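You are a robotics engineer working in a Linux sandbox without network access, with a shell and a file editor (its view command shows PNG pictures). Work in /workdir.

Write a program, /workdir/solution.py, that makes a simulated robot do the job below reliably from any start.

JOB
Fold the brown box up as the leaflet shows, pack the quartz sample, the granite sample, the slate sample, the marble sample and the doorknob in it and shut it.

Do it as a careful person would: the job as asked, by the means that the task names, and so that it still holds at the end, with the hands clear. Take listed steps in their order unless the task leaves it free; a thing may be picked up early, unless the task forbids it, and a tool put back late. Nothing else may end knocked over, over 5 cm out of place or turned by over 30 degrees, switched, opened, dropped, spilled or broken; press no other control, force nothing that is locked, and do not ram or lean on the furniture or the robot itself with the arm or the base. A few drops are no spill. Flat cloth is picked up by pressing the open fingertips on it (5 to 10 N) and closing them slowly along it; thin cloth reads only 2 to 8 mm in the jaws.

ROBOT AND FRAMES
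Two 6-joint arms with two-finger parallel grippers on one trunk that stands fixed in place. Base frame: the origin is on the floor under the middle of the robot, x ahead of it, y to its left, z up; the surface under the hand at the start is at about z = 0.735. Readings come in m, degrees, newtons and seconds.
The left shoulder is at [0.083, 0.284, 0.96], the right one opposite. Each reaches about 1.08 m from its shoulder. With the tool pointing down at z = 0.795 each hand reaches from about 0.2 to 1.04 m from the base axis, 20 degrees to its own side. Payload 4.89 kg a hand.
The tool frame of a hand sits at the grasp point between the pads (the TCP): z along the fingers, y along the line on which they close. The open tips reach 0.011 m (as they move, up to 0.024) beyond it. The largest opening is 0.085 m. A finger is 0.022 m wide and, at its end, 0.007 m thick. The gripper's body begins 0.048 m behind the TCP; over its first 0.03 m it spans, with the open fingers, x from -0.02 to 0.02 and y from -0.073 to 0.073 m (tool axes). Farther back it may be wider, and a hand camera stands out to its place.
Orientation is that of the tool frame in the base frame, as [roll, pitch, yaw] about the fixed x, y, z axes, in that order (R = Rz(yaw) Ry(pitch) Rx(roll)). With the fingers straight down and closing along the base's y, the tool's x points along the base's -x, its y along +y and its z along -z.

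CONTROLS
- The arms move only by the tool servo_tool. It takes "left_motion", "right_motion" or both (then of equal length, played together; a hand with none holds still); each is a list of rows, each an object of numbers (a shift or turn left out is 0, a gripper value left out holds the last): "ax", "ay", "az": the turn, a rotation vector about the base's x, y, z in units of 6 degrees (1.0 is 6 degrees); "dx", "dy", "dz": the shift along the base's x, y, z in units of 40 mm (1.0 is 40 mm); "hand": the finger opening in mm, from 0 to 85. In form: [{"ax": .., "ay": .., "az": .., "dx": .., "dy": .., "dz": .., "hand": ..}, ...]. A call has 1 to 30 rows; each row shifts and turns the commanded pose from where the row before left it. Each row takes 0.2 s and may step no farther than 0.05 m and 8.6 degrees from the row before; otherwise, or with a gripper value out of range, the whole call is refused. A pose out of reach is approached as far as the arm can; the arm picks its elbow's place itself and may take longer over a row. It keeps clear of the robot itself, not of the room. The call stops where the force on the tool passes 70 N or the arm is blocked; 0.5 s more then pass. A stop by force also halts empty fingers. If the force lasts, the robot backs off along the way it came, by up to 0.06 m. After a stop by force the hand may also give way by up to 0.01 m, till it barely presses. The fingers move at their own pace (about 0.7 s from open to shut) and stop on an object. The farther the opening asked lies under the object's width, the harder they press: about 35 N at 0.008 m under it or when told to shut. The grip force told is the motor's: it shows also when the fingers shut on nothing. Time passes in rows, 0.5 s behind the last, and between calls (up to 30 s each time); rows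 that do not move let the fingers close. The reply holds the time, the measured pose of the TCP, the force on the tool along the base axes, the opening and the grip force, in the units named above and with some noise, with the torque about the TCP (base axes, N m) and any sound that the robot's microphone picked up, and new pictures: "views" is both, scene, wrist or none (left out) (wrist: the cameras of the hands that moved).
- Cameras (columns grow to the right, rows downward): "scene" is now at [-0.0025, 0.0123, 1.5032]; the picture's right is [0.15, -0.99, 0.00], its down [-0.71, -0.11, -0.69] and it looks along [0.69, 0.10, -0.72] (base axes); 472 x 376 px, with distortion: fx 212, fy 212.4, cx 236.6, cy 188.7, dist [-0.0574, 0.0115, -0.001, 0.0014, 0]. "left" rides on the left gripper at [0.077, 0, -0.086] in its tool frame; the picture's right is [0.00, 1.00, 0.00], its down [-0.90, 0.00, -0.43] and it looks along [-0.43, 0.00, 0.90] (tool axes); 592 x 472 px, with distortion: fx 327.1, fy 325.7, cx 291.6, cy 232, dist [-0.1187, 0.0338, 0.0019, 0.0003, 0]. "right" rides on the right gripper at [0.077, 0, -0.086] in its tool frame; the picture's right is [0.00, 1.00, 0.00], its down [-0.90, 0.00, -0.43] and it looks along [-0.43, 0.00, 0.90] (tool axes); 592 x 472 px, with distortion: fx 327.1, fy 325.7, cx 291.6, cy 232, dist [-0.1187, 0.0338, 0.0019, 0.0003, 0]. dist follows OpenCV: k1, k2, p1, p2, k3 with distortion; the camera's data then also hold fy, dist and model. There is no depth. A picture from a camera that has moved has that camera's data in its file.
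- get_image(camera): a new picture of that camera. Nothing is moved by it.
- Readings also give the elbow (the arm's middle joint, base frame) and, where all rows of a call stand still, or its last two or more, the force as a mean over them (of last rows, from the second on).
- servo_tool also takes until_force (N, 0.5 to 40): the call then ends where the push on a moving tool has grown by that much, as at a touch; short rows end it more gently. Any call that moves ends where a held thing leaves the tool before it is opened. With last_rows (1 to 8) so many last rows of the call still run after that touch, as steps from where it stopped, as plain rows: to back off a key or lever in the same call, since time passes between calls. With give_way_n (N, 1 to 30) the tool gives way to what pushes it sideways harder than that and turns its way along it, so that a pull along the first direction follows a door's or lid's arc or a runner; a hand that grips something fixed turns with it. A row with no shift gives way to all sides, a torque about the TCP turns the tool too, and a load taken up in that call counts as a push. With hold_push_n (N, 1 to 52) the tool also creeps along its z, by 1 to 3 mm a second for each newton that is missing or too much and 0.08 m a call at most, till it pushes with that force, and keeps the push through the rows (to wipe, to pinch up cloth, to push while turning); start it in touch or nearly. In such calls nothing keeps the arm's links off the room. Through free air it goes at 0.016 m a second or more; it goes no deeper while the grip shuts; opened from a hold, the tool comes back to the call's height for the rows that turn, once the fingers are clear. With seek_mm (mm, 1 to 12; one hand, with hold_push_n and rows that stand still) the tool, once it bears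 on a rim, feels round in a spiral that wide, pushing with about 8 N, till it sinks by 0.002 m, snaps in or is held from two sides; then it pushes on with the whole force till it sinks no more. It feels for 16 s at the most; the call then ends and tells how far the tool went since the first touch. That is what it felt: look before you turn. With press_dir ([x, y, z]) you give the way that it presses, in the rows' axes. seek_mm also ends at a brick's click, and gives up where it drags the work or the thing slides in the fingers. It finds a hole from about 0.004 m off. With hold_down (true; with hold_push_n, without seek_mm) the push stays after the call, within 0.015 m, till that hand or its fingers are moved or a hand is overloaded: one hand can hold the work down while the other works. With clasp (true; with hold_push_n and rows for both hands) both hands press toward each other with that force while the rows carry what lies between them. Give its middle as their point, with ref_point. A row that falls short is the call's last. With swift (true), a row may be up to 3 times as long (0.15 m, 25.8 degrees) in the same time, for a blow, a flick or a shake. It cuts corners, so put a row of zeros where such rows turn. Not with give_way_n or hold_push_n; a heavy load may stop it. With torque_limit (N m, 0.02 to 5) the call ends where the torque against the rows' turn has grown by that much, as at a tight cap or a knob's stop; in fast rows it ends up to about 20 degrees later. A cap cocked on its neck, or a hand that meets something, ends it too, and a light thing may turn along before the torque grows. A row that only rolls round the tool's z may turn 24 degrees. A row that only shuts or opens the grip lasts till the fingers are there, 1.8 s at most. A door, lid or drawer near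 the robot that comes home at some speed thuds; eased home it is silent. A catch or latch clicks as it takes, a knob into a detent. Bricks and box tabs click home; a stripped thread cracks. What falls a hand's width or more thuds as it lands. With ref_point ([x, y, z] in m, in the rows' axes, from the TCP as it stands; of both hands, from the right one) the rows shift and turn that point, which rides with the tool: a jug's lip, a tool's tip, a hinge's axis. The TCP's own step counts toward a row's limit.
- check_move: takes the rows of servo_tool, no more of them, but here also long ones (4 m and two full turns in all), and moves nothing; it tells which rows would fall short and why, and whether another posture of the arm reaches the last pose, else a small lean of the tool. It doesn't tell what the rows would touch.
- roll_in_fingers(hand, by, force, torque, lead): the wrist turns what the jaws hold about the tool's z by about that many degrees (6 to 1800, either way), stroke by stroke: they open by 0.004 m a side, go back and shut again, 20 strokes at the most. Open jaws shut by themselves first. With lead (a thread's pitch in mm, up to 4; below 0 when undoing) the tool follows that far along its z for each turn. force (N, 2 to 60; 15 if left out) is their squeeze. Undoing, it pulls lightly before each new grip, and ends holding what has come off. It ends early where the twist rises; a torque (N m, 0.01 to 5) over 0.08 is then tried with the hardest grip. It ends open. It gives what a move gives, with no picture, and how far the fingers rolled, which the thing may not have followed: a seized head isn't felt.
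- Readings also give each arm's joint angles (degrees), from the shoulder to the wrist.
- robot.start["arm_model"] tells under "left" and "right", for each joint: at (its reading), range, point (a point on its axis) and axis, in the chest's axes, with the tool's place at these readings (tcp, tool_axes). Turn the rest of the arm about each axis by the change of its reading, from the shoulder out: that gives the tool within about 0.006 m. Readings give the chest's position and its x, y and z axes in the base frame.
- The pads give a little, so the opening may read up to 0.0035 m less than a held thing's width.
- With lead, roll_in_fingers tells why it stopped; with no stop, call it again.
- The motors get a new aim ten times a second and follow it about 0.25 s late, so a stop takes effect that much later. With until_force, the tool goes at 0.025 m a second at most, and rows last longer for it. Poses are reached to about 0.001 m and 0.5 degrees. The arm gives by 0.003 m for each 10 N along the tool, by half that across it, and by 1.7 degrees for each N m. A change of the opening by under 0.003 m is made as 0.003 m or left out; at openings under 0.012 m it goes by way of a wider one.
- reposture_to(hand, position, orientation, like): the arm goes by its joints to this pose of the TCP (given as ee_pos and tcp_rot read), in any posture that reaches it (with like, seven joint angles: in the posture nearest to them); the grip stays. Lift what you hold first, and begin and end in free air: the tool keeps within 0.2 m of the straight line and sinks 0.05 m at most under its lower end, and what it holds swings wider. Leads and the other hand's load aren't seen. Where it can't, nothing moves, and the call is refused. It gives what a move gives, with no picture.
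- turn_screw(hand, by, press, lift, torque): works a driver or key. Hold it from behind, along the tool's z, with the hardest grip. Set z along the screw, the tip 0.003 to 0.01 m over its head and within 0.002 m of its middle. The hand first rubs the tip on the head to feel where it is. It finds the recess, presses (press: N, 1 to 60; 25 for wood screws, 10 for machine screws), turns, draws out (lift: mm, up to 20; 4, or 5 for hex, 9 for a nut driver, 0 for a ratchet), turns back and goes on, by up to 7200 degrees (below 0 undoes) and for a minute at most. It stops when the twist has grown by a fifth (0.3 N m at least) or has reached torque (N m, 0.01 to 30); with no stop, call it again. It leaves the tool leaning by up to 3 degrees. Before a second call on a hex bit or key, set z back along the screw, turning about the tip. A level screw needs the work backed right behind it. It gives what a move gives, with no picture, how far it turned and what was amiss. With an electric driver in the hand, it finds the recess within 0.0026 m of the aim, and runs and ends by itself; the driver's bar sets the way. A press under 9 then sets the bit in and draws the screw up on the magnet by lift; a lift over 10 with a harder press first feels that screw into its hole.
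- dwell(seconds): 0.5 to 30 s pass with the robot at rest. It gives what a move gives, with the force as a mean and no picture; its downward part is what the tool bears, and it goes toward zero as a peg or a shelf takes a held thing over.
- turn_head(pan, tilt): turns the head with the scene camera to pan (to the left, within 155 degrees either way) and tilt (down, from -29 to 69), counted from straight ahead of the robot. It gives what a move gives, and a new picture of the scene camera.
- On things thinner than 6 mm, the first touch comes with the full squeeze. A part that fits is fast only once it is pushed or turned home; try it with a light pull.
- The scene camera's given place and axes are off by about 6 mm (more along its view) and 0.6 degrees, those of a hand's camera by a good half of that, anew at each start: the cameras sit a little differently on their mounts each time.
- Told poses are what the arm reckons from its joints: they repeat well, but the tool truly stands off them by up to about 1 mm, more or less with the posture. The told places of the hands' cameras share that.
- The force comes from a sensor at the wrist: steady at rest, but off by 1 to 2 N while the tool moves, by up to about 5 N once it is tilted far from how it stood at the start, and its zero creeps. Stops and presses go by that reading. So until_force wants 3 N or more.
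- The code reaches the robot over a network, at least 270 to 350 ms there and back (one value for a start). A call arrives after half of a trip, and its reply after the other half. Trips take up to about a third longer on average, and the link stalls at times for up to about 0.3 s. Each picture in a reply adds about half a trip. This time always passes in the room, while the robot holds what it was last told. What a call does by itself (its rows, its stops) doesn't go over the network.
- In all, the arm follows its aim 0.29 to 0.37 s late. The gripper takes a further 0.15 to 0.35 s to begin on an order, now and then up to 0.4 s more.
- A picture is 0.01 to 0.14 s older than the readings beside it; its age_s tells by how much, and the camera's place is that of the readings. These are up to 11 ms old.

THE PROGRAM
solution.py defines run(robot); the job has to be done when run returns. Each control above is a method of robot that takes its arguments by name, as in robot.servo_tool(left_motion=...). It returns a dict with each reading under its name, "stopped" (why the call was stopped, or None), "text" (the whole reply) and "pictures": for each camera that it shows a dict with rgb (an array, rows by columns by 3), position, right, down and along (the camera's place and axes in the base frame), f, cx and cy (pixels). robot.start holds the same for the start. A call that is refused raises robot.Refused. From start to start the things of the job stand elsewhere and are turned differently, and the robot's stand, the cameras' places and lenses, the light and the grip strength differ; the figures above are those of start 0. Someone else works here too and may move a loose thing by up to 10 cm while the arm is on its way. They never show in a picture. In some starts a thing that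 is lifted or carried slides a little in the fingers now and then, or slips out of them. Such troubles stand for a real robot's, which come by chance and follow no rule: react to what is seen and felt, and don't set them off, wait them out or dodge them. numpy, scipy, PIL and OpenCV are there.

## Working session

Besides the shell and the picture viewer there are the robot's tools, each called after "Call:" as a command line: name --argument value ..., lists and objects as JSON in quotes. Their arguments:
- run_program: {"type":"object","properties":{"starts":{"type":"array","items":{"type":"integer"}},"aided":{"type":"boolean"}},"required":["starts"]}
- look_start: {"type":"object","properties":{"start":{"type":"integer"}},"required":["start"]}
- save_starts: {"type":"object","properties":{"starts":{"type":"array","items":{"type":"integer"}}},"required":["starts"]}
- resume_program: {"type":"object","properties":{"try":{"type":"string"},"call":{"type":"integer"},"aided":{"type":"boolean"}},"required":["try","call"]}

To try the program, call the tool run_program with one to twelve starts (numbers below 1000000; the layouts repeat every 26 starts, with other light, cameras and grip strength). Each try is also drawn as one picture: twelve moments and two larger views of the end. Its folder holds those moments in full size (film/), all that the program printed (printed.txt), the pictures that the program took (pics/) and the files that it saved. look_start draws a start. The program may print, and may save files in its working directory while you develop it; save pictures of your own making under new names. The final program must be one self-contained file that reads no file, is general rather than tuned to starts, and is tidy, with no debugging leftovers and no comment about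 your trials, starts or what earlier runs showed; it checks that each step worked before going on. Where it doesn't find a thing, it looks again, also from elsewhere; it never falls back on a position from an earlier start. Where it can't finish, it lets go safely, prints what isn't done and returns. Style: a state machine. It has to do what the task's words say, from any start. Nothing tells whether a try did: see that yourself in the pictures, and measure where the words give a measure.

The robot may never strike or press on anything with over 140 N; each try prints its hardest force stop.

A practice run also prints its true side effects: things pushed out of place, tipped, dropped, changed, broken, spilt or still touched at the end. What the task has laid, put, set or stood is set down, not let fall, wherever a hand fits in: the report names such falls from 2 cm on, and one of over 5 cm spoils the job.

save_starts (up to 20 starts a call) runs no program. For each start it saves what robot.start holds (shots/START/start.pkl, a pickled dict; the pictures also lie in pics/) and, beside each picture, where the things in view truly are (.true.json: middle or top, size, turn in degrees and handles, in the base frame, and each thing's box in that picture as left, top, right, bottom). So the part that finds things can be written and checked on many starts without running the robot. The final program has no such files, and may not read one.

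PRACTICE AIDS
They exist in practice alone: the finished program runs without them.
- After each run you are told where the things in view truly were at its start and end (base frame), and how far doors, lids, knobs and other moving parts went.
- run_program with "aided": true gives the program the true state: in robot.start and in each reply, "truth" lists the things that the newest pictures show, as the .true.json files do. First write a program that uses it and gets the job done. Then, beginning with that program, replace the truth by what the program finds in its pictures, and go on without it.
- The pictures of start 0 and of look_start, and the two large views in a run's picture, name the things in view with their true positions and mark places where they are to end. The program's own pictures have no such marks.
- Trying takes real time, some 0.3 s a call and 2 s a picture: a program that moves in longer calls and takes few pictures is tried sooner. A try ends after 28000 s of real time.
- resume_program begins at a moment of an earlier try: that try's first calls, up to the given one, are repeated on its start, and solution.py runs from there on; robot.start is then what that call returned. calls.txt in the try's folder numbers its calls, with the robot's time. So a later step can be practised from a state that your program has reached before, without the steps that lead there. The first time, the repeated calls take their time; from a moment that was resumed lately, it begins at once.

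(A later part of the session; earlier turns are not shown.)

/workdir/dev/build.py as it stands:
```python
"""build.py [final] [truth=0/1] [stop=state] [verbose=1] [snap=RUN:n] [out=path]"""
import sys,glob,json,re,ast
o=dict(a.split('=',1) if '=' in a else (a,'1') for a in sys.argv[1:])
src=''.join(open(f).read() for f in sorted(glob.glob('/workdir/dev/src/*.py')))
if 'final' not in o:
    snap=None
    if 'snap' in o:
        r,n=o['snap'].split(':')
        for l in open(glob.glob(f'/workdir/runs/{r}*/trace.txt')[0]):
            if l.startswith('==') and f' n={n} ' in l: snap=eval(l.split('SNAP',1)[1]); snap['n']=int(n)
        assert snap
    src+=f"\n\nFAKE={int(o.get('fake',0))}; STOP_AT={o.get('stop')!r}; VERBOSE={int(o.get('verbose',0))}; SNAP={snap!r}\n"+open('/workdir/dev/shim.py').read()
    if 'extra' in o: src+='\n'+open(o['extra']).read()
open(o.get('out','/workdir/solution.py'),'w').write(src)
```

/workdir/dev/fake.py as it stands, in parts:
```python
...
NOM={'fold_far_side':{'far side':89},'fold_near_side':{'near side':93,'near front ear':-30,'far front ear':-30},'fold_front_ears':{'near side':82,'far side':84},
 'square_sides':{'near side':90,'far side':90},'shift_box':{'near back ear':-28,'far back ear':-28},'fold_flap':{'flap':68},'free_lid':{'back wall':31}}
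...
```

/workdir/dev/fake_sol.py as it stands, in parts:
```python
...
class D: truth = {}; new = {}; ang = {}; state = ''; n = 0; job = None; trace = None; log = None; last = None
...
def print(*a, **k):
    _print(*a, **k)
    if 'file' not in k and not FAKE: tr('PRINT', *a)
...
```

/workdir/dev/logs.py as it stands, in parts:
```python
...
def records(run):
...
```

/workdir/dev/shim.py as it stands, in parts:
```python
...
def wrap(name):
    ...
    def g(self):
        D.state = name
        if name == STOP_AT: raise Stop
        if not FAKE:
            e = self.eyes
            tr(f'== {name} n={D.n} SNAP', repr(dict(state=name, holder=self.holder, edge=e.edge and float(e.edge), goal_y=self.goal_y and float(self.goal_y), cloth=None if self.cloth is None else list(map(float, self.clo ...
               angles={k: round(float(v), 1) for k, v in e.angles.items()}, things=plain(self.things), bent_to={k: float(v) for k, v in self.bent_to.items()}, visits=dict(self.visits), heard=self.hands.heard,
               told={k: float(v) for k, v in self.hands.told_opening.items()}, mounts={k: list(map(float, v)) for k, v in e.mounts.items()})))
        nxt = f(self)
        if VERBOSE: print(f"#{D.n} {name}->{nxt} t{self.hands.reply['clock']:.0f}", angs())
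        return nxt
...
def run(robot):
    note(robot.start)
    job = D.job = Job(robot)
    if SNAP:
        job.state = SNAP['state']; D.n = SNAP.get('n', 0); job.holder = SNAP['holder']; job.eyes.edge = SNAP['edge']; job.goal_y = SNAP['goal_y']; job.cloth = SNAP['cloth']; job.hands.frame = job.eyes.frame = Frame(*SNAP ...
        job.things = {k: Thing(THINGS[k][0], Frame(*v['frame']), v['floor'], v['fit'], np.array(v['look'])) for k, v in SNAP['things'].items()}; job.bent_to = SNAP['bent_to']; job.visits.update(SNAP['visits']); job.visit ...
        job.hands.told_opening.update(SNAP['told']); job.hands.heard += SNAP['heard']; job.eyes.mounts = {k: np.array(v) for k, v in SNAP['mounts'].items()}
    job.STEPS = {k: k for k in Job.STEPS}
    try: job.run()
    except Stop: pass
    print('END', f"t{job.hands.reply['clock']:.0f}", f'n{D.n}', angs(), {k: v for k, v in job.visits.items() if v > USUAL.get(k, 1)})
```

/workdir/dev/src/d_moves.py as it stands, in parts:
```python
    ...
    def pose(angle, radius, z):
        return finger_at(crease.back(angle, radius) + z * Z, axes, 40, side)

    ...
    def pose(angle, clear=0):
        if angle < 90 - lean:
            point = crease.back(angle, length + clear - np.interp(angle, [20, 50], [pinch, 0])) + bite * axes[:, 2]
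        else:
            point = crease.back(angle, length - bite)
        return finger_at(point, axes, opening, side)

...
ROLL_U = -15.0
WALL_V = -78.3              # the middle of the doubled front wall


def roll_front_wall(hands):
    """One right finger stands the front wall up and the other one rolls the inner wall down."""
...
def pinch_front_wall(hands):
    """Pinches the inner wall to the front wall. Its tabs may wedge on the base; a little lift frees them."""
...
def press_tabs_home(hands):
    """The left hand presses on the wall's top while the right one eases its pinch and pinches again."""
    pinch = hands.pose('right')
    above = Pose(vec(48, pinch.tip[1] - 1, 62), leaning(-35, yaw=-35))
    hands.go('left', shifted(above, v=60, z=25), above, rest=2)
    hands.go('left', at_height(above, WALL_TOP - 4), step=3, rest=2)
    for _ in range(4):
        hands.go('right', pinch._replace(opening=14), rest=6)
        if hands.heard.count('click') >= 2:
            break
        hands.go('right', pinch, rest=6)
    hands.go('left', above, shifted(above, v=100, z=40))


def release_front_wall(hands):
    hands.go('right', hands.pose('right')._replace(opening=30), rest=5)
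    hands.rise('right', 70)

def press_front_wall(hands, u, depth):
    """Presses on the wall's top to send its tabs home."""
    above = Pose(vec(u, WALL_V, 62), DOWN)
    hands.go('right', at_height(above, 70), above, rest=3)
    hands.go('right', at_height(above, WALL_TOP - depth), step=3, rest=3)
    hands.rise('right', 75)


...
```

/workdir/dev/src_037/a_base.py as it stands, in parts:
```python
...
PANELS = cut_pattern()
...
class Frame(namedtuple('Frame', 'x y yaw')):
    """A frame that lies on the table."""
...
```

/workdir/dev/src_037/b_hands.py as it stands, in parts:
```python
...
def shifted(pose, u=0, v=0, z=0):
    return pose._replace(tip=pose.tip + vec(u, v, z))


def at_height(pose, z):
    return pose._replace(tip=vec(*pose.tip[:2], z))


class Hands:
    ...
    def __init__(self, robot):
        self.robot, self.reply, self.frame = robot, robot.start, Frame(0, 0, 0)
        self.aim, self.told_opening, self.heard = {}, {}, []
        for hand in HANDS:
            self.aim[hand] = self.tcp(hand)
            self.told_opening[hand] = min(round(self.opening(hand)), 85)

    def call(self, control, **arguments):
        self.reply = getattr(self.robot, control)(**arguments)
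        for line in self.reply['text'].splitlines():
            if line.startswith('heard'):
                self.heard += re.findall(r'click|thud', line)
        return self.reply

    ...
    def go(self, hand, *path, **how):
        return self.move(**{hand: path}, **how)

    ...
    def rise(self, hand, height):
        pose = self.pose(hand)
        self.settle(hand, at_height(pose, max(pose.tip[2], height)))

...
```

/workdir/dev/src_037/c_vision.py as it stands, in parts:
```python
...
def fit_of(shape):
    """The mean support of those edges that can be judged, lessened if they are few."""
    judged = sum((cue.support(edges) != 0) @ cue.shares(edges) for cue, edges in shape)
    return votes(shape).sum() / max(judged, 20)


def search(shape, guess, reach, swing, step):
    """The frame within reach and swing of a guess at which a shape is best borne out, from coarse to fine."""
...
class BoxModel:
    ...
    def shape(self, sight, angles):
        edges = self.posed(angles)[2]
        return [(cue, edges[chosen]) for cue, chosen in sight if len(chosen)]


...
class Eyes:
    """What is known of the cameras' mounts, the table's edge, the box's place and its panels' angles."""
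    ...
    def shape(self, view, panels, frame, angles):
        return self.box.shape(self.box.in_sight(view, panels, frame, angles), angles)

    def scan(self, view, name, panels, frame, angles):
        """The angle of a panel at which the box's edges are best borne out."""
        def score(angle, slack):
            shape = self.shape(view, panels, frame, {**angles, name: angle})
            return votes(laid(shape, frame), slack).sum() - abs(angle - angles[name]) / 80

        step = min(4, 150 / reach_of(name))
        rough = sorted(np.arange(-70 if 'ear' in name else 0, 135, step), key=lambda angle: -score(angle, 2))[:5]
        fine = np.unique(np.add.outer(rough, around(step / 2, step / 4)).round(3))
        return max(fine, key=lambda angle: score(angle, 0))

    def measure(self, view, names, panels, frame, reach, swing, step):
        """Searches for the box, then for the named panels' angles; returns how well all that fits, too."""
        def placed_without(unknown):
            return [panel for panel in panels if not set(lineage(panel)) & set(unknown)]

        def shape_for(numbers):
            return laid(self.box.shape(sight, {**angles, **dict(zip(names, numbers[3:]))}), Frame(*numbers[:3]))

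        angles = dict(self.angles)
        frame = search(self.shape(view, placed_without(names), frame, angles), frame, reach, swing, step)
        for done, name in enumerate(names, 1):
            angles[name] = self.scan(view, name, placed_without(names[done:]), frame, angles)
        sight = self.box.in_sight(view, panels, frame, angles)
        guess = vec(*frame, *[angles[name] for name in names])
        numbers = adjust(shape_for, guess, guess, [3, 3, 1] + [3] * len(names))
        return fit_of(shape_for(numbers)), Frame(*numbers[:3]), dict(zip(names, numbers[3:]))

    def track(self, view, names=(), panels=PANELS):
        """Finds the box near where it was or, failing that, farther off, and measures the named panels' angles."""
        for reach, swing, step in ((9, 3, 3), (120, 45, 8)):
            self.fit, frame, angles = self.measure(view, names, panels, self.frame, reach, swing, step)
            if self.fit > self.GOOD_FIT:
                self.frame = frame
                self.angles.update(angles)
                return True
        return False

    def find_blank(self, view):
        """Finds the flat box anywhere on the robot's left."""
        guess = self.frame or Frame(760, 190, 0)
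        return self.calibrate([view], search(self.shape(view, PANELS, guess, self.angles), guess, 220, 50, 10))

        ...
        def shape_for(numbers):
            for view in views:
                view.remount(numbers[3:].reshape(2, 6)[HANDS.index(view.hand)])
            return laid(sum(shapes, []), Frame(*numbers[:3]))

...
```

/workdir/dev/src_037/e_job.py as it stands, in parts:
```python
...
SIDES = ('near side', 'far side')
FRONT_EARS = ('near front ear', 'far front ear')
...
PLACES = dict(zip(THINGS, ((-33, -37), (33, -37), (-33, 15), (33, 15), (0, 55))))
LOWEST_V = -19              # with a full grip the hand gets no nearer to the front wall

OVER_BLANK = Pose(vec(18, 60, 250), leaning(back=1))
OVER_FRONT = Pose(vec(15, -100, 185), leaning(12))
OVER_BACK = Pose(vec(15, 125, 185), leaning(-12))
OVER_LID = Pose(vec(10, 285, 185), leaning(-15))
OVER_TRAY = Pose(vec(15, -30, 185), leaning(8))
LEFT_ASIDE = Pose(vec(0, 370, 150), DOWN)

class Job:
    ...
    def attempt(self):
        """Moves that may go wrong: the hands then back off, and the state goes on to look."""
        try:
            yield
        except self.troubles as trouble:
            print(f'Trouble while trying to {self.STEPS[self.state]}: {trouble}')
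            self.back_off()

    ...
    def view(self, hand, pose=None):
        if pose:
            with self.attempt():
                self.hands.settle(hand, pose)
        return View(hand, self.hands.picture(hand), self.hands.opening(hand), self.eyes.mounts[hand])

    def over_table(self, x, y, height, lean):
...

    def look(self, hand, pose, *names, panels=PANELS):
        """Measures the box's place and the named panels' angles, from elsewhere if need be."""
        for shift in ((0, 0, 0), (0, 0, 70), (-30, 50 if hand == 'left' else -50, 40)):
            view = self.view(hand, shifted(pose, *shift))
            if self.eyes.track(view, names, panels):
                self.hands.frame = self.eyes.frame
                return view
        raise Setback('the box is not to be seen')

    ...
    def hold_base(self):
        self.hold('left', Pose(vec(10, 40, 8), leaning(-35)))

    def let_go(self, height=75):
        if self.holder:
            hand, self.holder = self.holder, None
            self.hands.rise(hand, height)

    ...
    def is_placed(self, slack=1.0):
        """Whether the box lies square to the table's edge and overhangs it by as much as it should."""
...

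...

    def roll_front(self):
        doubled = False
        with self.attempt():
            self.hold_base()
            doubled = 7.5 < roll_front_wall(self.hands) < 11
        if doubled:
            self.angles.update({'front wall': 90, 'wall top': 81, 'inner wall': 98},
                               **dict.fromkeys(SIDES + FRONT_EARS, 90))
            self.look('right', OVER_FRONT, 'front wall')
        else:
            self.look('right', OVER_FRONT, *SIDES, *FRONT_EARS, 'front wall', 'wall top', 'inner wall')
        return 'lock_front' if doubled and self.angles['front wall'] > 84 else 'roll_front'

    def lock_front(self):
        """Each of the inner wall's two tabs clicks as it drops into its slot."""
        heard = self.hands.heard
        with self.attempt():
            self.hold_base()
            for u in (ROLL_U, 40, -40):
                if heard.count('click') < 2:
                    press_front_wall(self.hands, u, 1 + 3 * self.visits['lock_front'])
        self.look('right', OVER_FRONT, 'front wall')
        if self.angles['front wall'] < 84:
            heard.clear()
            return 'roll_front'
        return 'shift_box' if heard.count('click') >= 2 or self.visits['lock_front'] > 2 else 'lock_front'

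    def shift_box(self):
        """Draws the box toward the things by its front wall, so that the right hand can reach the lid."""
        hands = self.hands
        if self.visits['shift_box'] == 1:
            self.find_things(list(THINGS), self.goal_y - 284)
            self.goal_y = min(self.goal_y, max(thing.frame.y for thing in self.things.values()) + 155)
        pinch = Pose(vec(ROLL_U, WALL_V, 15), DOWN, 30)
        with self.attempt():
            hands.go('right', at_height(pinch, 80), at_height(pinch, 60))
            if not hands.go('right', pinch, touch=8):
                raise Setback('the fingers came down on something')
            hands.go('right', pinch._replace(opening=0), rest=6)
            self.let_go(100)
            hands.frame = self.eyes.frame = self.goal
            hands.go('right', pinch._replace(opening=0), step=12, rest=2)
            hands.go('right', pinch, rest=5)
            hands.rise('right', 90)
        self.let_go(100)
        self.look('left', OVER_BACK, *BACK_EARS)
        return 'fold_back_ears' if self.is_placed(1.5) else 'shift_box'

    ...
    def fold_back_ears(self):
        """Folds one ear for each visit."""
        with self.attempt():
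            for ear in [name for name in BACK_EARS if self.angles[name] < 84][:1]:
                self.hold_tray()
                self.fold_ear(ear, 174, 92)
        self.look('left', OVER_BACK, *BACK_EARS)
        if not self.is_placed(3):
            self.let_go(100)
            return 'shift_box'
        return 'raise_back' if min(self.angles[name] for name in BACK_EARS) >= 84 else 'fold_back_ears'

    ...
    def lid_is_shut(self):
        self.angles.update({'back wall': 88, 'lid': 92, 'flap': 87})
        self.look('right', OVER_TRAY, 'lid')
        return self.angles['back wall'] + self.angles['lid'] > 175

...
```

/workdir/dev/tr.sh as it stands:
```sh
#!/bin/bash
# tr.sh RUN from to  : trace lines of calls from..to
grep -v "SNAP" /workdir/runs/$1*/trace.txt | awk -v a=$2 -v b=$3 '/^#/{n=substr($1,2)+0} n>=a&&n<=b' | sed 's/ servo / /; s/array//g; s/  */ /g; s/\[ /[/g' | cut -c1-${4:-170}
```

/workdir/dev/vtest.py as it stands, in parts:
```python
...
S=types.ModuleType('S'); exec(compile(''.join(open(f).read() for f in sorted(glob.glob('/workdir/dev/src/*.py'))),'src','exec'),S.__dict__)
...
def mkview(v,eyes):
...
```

```bash
cd /workdir; dev/tr.sh 039_start19 126 160 200 | sed 's/nbe=[-0-9]* //; s/fbe=[-0-9]* //'
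```

```text
#126 t278 roll R[-14.1 -65.4 27.7] f[-0.3 -0.6 1.8] w45.2 | ns=90 fs=90 nfe=90 ffe=90 F=90 T=95 I=23 b[1.3 -1.5] -0.3
#127 t281 roll R[-13.7 -65.9 8.4] f[-0.4 -2.6 0.8] w37.2 | ns=90 fs=90 nfe=90 ffe=90 F=89 T=97 I=47 b[1.3 -1.5] -0.3 stopped in row 6 (right hand): LEFT
#128 t282 roll R[-13.6 -65.9 8.3] f[3. -2.2 4.1] w36.9 | ns=90 fs=90 nfe=90 ffe=90 F=89 T=97 I=47 b[1.3 -1.5] -0.3
#129 t285 roll R[-14.3 -71.6 6.4] f[0.1 -3.8 1.9] w25.5 | ns=90 fs=90 nfe=90 ffe=90 F=89 T=96 I=62 b[1.3 -1.5] -0.3
#130 t289 roll R[-14.2 -79.5 6.5] f[-0.1 -7.1 3.5] w9.6g | ns=90 fs=90 nfe=90 ffe=90 F=90 T=72 I=109 b[1.3 -1.5] -0.3
#131 t290 roll L[8.1 39.7 60.1] f[-0. -0.7 0.7] w0.0 | ns=90 fs=90 nfe=90 ffe=90 F=90 T=72 I=108 b[0.5 1.7] 0.0
#132 t293 roll L[47.7 -77.7 62.3] f[0.3 -0.7 -0.9] w0.0 | ns=90 fs=90 nfe=90 ffe=90 F=90 T=72 I=108 b[0.5 1.9] 0.0
#133 t296 roll L[47.9 -77.3 53.4] f[-2.5 -1.4 14.1] w0.0 | ns=90 fs=90 nfe=90 ffe=90 F=90 T=74 I=106 b[0.5 1.9] 0.0
#134 t298 roll R[-14.2 -76.5 6.7] f[-0.5 -0.1 -0.2] w14.3 | ns=90 fs=90 nfe=90 ffe=90 F=90 T=83 I=96 b[0.5 1.9] 0.0 heard: click, click
#135 t300 roll L[47.7 22.6 102.3] f[-0.1 -1.7 -0.2] w0.0 | ns=90 fs=90 nfe=90 ffe=90 F=89 T=83 I=96 b[0.6 2.1] 0.0
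#136 t303 roll R[-15.2 -75.2 6.7] f[0.1 -0.5 0.2] w30.4 | ns=90 fs=90 nfe=90 ffe=90 F=89 T=83 I=96 b[0.6 2.1] 0.0
#137 t305 roll R[-16.1 -75.2 70.4] f[-0. -0.2 0.1] w30.4 | ns=90 fs=90 nfe=90 ffe=90 F=89 T=83 I=96 b[0.6 2.1] 0.0
#138 t307 roll R[14.7 -99.8 185.2] f[0.1 -0.5 0. ] w0.0 | ns=90 fs=90 nfe=90 ffe=90 F=89 T=83 I=96 b[0.6 2.1] 0.0
#140 picture x2 right | ns=90 fs=90 nfe=90 ffe=90 F=89 T=83 I=96
PRINT END t307 n140 ns=90 fs=90 nfe=90 ffe=90 F=89 T=83 I=96 {'place_blank': 3, 'raise_front': 2}
```

```bash
cd /workdir; cat dev/vtest.py | head -60; cat dev/logs.py
```

```text
"""offline vision checks"""
import sys,time,json,glob; sys.path.insert(0,'/workdir/dev')
import numpy as np,cv2,types,vis
from logs import *
S=types.ModuleType('S'); exec(compile(''.join(open(f).read() for f in sorted(glob.glob('/workdir/dev/src/*.py'))),'src','exec'),S.__dict__)
np.set_printoptions(precision=1,suppress=True,linewidth=200)
def mkview(v,eyes):
    w=S.View(v['hand'],dict(v['picture'],rgb=v['picture']['rgb'].astype(np.float32)),1000*v['reply'][v['hand']+'_opening'],eyes.mounts[v['hand']]); w.rgb=v['picture']['rgb']; return w
def shot(s,hand='left'):
    cam=vis.load(f'/workdir/shots/{s}/pics/000_{hand}.png'); return dict(hand=hand,picture=cam,reply={hand+'_opening':.085})
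def draw(view,shape,k=2,im=None):
    if im is None:
        im=cv2.resize(view.rgb,None,fx=k,fy=k,interpolation=cv2.INTER_CUBIC); im=(255*(im/255.)**.75).astype(np.uint8)
    for cue,edges in shape:
        for p,s in zip(cue.lines(edges)[0],cue.support(edges)):
            c=(0,90,255) if s==0 else ((255,255,0) if s>0 else (255,0,255)) if cue is view.dashes else (0,255,0) if s>0 else (255,0,0)
            if np.abs(p).max()<2000: cv2.circle(im,(int(((p[0]+.5)*k-.5)*16),int(((p[1]+.5)*k-.5)*16)),14,c,-1,cv2.LINE_AA,4)
    return im
def drawbox(view,eyes,panels=None,k=2):
    return draw(view,S.laid(eyes.shape(view,panels or S.PANELS,eyes.frame,eyes.angles),eyes.frame),k=k)
import pickle,io,glob,numpy as np,cv2
from PIL import Image
def records(run):
    f=open(glob.glob(f'/workdir/runs/{run}/log.pkl')[0],'rb'); out=[]
    while True:
        try: r=pickle.load(f)
        except Exception: break
        for v in r['views']:
            v['picture']=dict(v['picture'],rgb=np.array(Image.open(io.BytesIO(v['picture']['rgb']))))
        r['run']=run; out.append(r)
    return out
def montage(ims,cols,path='/workdir/dev/t.png',scale=1):
    ims=[cv2.resize(i,None,fx=scale,fy=scale,interpolation=cv2.INTER_AREA if scale<1 else cv2.INTER_CUBIC) if scale!=1 else i for i in ims]
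    ims+=[np.zeros_like(ims[0])]*(-len(ims)%cols)
    Image.fromarray(np.vstack([np.hstack(ims[i:i+cols]) for i in range(0,len(ims),cols)])).save(path)
def label(im,t):
    im=im.copy(); cv2.putText(im,t,(5,20),0,.6,(255,255,0),2); return im
```

```bash
cd /workdir; python3 - <<'EOF'
p='/workdir/dev/src/c_vision.py'; s=open(p).read()
s=s.replace('''    def measure(self, view, names, panels, frame, reach, swing, step):
        """Searches for the box, then for the named panels' angles; returns how well all that fits, too."""''','''    def measure(self, view, names, panels, case, scope):
        """Searches for the box, then for the named panels' angles; returns how well all that fits, too."""''')
s=s.replace('''        angles = dict(self.angles)
        frame = search(self.shape(view, placed_without(names), frame, angles), frame, reach, swing, step)
''','''        angles = {**self.angles, **case}
        frame = search(self.shape(view, placed_without(names), self.frame, angles), self.frame, *scope)
''')
s=s.replace("return fit_of(shape_for(numbers)), Frame(*numbers[:3]), dict(zip(names, numbers[3:]))","return fit_of(shape_for(numbers)), Frame(*numbers[:3]), {**angles, **dict(zip(names, numbers[3:]))}")
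a=s.index('    def track(self'); b=s.index('    def find_blank')
s=s[:a]+'''    def track(self, view, names, panels, cases):
        """Finds the box near where it was or, failing that, farther off, and measures the named panels' angles.

        Each case is a guess at how other panels stand; the one that fits best is taken.
        """
        for scope in ((9, 3, 3), (120, 45, 8)):
            self.fit, frame, angles = max((self.measure(view, names, panels, case, scope) for case in cases),
                                          key=lambda result: result[0])
            if self.fit > self.GOOD_FIT:
                self.frame = frame
                self.angles.update(angles)
                return True
        return False

'''+s[b:]
s=s.replace("np.arange(-70 if 'ear' in name else 0, 135, step)","np.arange(-70 if name.endswith(' ear') else 0, 135, step)")
open(p,'w').write(s)
EOF
cat > dev/c1.py <<'EOF'
from vtest import *
F=lambda f,t,i: {'front wall':f,'wall top':t,'inner wall':i}
ears=lambda a: dict.fromkeys(S.FRONT_EARS,a)
cases=[{**F(90,81,98),**ears(90)},{**F(52,45,55),**ears(86)},{**F(52,45,20),**ears(86)},{**F(50,15,5),**ears(86)}]
ims=[]
for run in sys.argv[1:]:
  for r in records(run):
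    if r['kind']=='track' and r['state'] in('roll_front',):
        e=S.Eyes(); e.mounts=r['pre']['mounts']; e.frame=S.Frame(*r['pre']['frame']); e.angles.update(r['pre']['angles']); e.angles.update(dict.fromkeys(S.SIDES,89))
        v=mkview(r['views'][0],e); t=time.process_time()
        out=[e.measure(v,(),S.PANELS,c,(9,3,3)) for c in cases]
        out2=[e.measure(v,('inner wall',),S.PANELS,c,(9,3,3)) for c in cases[1:]]
        print(run,r['n'],'true',[round(r['ang'][k]) for k in F(0,0,0)],*[f"{o[0]:.2f}" for o in out],'|',*[f"{o[0]:.2f}/{o[2]['inner wall']:.0f}" for o in out2],'err',np.array(max(out,key=lambda o:o[0])[1])-r['true_frame'],np.array(max(out2,key=lambda o:o[0])[1])-r['true_frame'])
EOF
cd dev; python3 c1.py 037_start0 037_start19 037_start14 037_start21 032_start12
```

```text
037_start0 89 true [52, 32, 66] 0.12 0.24 0.16 0.04 | 0.25/48 0.26/48 0.27/84 err [ 0.1 -2.5 -0.6] [ 0.2  2.9 -0.5]
037_start0 91 true [52, 32, 66] 0.13 0.25 0.12 0.04 | 0.25/49 0.25/48 0.26/87 err [ 0.  -2.3 -0.6] [-0.   2.4 -0.6]
037_start0 93 true [52, 32, 66] 0.12 0.25 0.19 0.07 | 0.27/45 0.26/43 0.28/91 err [ 0.3 -3.4 -0.5] [ 0.5  1.8 -0.4]
037_start19 137 true [52, 56, 46] 0.11 0.29 0.21 0.07 | 0.29/54 0.28/52 0.25/93 err [-0.3  3.9  0.4] [-0.4  3.9  0.4]
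037_start19 154 true [90, 79, 100] 0.22 0.13 0.13 0.09 | 0.14/24 0.14/24 0.13/64 err [0.4 1.8 0.5] [0.2 6.2 0.7]
037_start14 111 true [90, 70, 108] 0.21 0.11 0.12 0.08 | 0.14/30 0.13/25 0.12/66 err [ 1.1 -1.1  0. ] [1.1 0.1 0. ]
037_start21 90 true [90, 73, 106] 0.28 0.16 0.19 0.13 | 0.18/27 0.18/19 0.14/-1 err [-0.4  0.5 -0.2] [-0.4  8.5 -0.3]
032_start12 104 true [90, 79, 100] 0.23 0.13 0.15 0.09 | 0.15/21 0.15/19 0.14/62 err [ 1.5 -0.2  0.1] [1.4 7.5 0.3]
032_start12 117 true [90, 81, 98] 0.23 0.12 0.16 0.10 | 0.16/20 0.16/20 0.11/24 err [ 1.2 -0.3  0.2] [1.1 7.  0.3]
```

```bash
cd /workdir; python3 - <<'EOF'
p='/workdir/dev/src/e_job.py'; s=open(p).read()
s=s.replace('''    def look(self, hand, pose, *names, panels=PANELS):''','''    def look(self, hand, pose, *names, panels=PANELS, cases=({},)):''')
s=s.replace("self.eyes.track(view, names, panels):","self.eyes.track(view, names, panels, cases):")
a=s.index('    def roll_front(self)'); b=s.index('    def shift_box')
s=s[:a]+'''    def roll_front(self):
        self.hands.clicks = 0
        with self.attempt():
            self.hold_base()
            roll_front_wall(self.hands)
            pinch_front_wall(self.hands)
            self.let_go()
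            press_tabs_home(self.hands)
        return self.check_front()

    def lock_front(self):
        """Presses along the top of a wall that stands, but whose tabs have not both been heard to go home."""
        with self.attempt():
            self.hold_base()
            for u in (ROLL_U, 40, -40):
                if self.hands.clicks < TABS:
                    press_front_wall(self.hands, u, 1 + 3 * self.visits['lock_front'])
        return self.check_front()

    def check_front(self):
        self.look('right', OVER_FRONT, cases=[FRONT_LOCKED] + FRONT_SPRUNG)
        if self.angles['front wall'] < 90:
            return 'roll_front'
        return 'shift_box' if self.hands.clicks >= TABS or self.visits['lock_front'] > 1 else 'lock_front'

'''+s[b:]
s=s.replace('''LOWEST_V = -19              # with a full grip the hand gets no nearer to the front wall
''','''LOWEST_V = -19              # with a full grip the hand gets no nearer to the front wall

FRONT_LOCKED = {'front wall': 90, 'wall top': 81, 'inner wall': 98, **dict.fromkeys(SIDES + FRONT_EARS, 90)}
FRONT_SPRUNG = [{'front wall': 52, 'wall top': top, 'inner wall': inner, **dict.fromkeys(SIDES + FRONT_EARS, 87)}
                for top, inner in ((45, 55), (45, 20), (15, 5))]
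LID_SHUT = {'back wall': 88, 'lid': 92, 'flap': 87}
LID_SPRUNG = {'back wall': 53, 'lid': 45, 'flap': 66}
''')
s=s.replace('''        self.angles.update({'back wall': 88, 'lid': 92, 'flap': 87})
        self.look('right', OVER_TRAY, 'lid')
''','''        self.look('right', OVER_TRAY, 'lid', cases=(LID_SHUT, LID_SPRUNG))
''')
s=s.replace('''            hands.go('right', pinch._replace(opening=0), rest=6)
            self.let_go(100)
''','''            hands.go('right', pinch._replace(opening=0), rest=6)
''').replace('''        with self.attempt():
            hands.go('right', at_height(pinch, 80), at_height(pinch, 60))
''','''        with self.attempt():
            self.let_go(100)
            hands.go('right', at_height(pinch, 80), at_height(pinch, 60))
''').replace('''            hands.rise('right', 90)
        self.let_go(100)
''','''            hands.rise('right', 90)
''').replace('''        if not self.is_placed(3):
            self.let_go(100)
            return 'shift_box'
''','''        if not self.is_placed(3):
            return 'shift_box'
''')
open(p,'w').write(s)
p='/workdir/dev/src/d_moves.py'; s=open(p).read()
s=s.replace("if hands.heard.count('click') >= 2:","if hands.clicks >= TABS:")
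s=s.replace('''    hands.go('left', above, shifted(above, v=100, z=40))


def release_front_wall(hands):
    hands.go('right', hands.pose('right')._replace(opening=30), rest=5)
''','''    hands.go('left', above, shifted(above, v=100, z=40))
    hands.go('right', pinch._replace(opening=30), rest=5)
''')
s=s.replace('''WALL_V = -78.3              # the middle of the doubled front wall
''','''WALL_V = -78.3              # the middle of the doubled front wall
TABS = 2                    # each clicks as it drops into its slot
''')
open(p,'w').write(s)
p='/workdir/dev/src/b_hands.py'; s=open(p).read()
s=s.replace("self.aim, self.told_opening, self.heard = {}, {}, []","self.aim, self.told_opening, self.clicks = {}, {}, 0")
s=s.replace('''        for line in self.reply['text'].splitlines():
            if line.startswith('heard'):
                self.heard += re.findall(r'click|thud', line)
''','''        self.clicks += sum(line.count('click') for line in self.reply['text'].splitlines() if line.startswith('heard'))
''')
open(p,'w').write(s)
p='/workdir/dev/shim.py'; s=open(p).read()
s=s.replace("heard=self.hands.heard,","clicks=self.hands.clicks,").replace("job.hands.heard += SNAP['heard']","job.hands.clicks = SNAP.get('clicks', 0)")
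open(p,'w').write(s)
EOF
cat dev/fake.py
```

```text
"""kinematic stand-in: runs the dev build with nominal outcomes, checks reach of every row"""
import sys,json,pickle,subprocess,numpy as np
sys.path.insert(0,'/workdir/dev'); import kin,vis
from scipy.spatial.transform import Rotation as Rot
if 'NB' not in __import__('os').environ: subprocess.run('python3 /workdir/dev/build.py fake=1 out=/workdir/dev/fake_sol.py',shell=True)
import fake_sol as S
class Refused(Exception): pass
class Fake:
    Refused=Refused
    def __init__(s,k):
        s.st=pickle.load(open(f'/workdir/shots/{k}/start.pkl','rb')); s.T=vis.truth(k); s.t=0; s.bad={}; s.calls=0; s.pics=0; s.margin={}
        s.p={h:np.array(s.st[h+'_ee_pos']) for h in S.HANDS}; s.R={h:Rot.from_euler('xyz',s.st[h+'_tcp_rot'],degrees=True).as_matrix() for h in S.HANDS}
        s.w={h:85. for h in S.HANDS}; s.q={h:np.array(s.st[h+'_joint angles'])[kin.IDX] for h in S.HANDS}; s.f={h:np.zeros(3) for h in S.HANDS}
        s.start=s.rep(); s.start['truth']=list(s.T.values())
    def rep(s):
        r=dict(stopped=None,text='heard: click, click',clock=s.t,pictures={'left':None,'right':None})
        for h in S.HANDS:
            w=s.w[h]
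            if S.D.state=='roll_front' and w==0: w=9.2
            if S.D.state=='pack' and w in (26,22): w+=10
            r.update({h+'_ee_pos':s.p[h].tolist(),h+'_tcp_rot':Rot.from_matrix(s.R[h]).as_euler('xyz',degrees=True).tolist(),h+'_opening':w/1000,h+'_gripper_force':0,h+'_ft_force':s.f[h].tolist()})
        return r
    def servo_tool(s,**k):
        s.calls+=1
        for h in S.HANDS:
            rows=k.get(h+'_motion')
            if not rows: continue
            assert len(rows)<=30
            s.f[h]=np.array([0,0,35.]) if k.get('hold_down') else np.zeros(3)
            for i,r in enumerate(rows):
                d=np.array([r.get(a,0) for a in ('dx','dy','dz')])*.04; a=np.array([r.get(a,0) for a in ('ax','ay','az')])*6
                assert np.linalg.norm(d)<=.05 and np.linalg.norm(a)<=8.6
                s.p[h]=s.p[h]+d; s.R[h]=Rot.from_rotvec(a,degrees=True).as_matrix()@s.R[h]; s.w[h]=r.get('hand',s.w[h])
                if (i%3==2 or i==len(rows)-1) and (d.any() or a.any()) or i==len(rows)-1:
                    q,e=kin.ik(h,s.p[h],s.R[h],s.q[h]); s.q[h]=q; key=(S.D.state,h[0])
                    if e>1: s.bad[key]=max(s.bad.get(key,0),round(e))
                    elif q[2]<14: s.margin[key]=min(s.margin.get(key,99),round(q[2]))
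                    if q[2]<10: s.q[h]=np.r_[q[:2],15,q[3:]]
        s.t+=len(k.get('left_motion') or k['right_motion'])*.2+.85
        return s.rep()
    def dwell(s,seconds): s.t+=seconds+.35; return s.rep()
    def get_image(s,camera): s.t+=.5; s.pics+=1; return s.rep()
NOM={'fold_far_side':{'far side':89},'fold_near_side':{'near side':93,'near front ear':-30,'far front ear':-30},'fold_front_ears':{'near side':82,'far side':84},
 'square_sides':{'near side':90,'far side':90},'shift_box':{'near back ear':-28,'far back ear':-28},'fold_flap':{'flap':68},'free_lid':{'back wall':31}}
ED=json.load(open('/workdir/dev/edges.json'))
def one(k):
    r=Fake(k); E=S.RealEyes; S.D.truth={}
    c,yaw=vis.boxpose({n:t for n,t in r.T.items() if 'centre' in t})
    def fb(self,v):
        self.frame=S.Frame(c[0]*1000,c[1]*1000,np.degrees(yaw)) if S.D.state=='survey' else S.D.job.hands.frame; return True
    def track(self,v,names,panels): self.angles.update(NOM.get(S.D.state,{})); return True
    def fe(self,v): self.edge=ED[k][2]; return True
    def th(n): return S.Thing(S.THINGS[n][0],S.Frame(*(np.array(r.T[n]['centre'][:2])*1000),r.T[n]['yaw']+90*(r.T[n]['size'][0]<r.T[n]['size'][1])),8,1,np.array(S.THINGS[n][1]))
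    E.find_blank=fb; E.track=track; E.calibrate=lambda s,v,f:True; E.find_edge=fe; E.closer=lambda s,v,t:t
    E.things=lambda s,v:[th(n) for n in S.THINGS]
    E.cloth_on_blank=lambda s,v: np.array([130,200.]) if k in (5,6,10,17,22,24) and not S.D.job.visits['free_blank'] else None
    E.contents=lambda s,v:[S.Thing(S.THINGS[n][0],S.Frame(*s.frame.to_base(S.vec(*S.PLACES[n],0))[:2],0),1.5,1,0) for n in list(S.THINGS)[:S.D.job.visits['pack']-1]]
    op=S.peel; S.peel=lambda *a,**k:op(*a,**k) or True
    S.run(r); S.peel=op
    print(k,'edge',ED[k][2],'y',round(S.D.job.goal_y),'calls',r.calls,'pics',r.pics,'BAD',r.bad,'tight',r.margin,flush=True)
if __name__=='__main__':
    import os; os.chdir('/tmp')
    for k in sys.argv[1:]: one(int(k))
```

```bash
cd /workdir; python3 - <<'EOF'
p='/workdir/dev/fake.py'; s=open(p).read()
s=s.replace("def track(self,v,names,panels): self.angles.update(NOM.get(S.D.state,{})); return True","def track(self,v,names,panels,cases): self.angles.update(cases[0]); self.angles.update(NOM.get(S.D.state,{})); return True")
open(p,'w').write(s)
EOF
python3 dev/fake.py 0 1 2 3 4 7 12 14 19 21 25 10 2>&1 | grep -v "^END\|^The box"; python3 dev/build.py
cat > dev/sum.sh <<'EOF'
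#!/bin/bash
# sum.sh RUN : troubles and the worst tracking errors of each start
for d in /workdir/runs/$1_*; do echo "== $(basename $d)"; grep -v SNAP $d/trace.txt | grep -E "PRINT|False" | cut -c1-170
python3 - $d <<'P'
import re,sys,numpy as np
E=[];F=[];mx=(0,'')
for l in open(sys.argv[1]+'/trace.txt'):
    m=re.search(r'track True f([\d.]+) .*err\[([^\]]*)\]',l)
    if m: E.append(list(map(float,m.group(2).split()))); F.append(float(m.group(1)))
    if l.startswith('#'):
        for m in re.finditer(r' f\[([^\]]*)\]',l):
            f=np.linalg.norm(list(map(float,m.group(1).split())))
            if f>mx[0]: mx=(f,' '.join(l.split()[:3]))
if E: print('   err max',np.abs(E).max(0),'fit min',min(F),'force max',round(mx[0]),mx[1])
P
done
EOF
chmod +x dev/sum.sh
```

```text
0 edge 550.0 y 132 calls 227 pics 38 BAD {} tight {}
1 edge 600.0 y 21 calls 227 pics 38 BAD {} tight {}
2 edge 600.0 y 132 calls 227 pics 38 BAD {} tight {}
3 edge 600.0 y -27 calls 227 pics 38 BAD {} tight {}
4 edge 550.0 y 31 calls 227 pics 38 BAD {} tight {}
7 edge 600.0 y -18 calls 227 pics 38 BAD {} tight {}
12 edge 550.0 y 28 calls 227 pics 38 BAD {} tight {}
14 edge 700.0 y 73 calls 227 pics 38 BAD {} tight {}
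19 edge 650.0 y 174 calls 227 pics 38 BAD {} tight {}
21 edge 700.0 y 69 calls 227 pics 38 BAD {} tight {}
25 edge 650.0 y 132 calls 227 pics 38 BAD {} tight {}
10 edge 650.0 y 132 calls 240 pics 39 BAD {} tight {}
```

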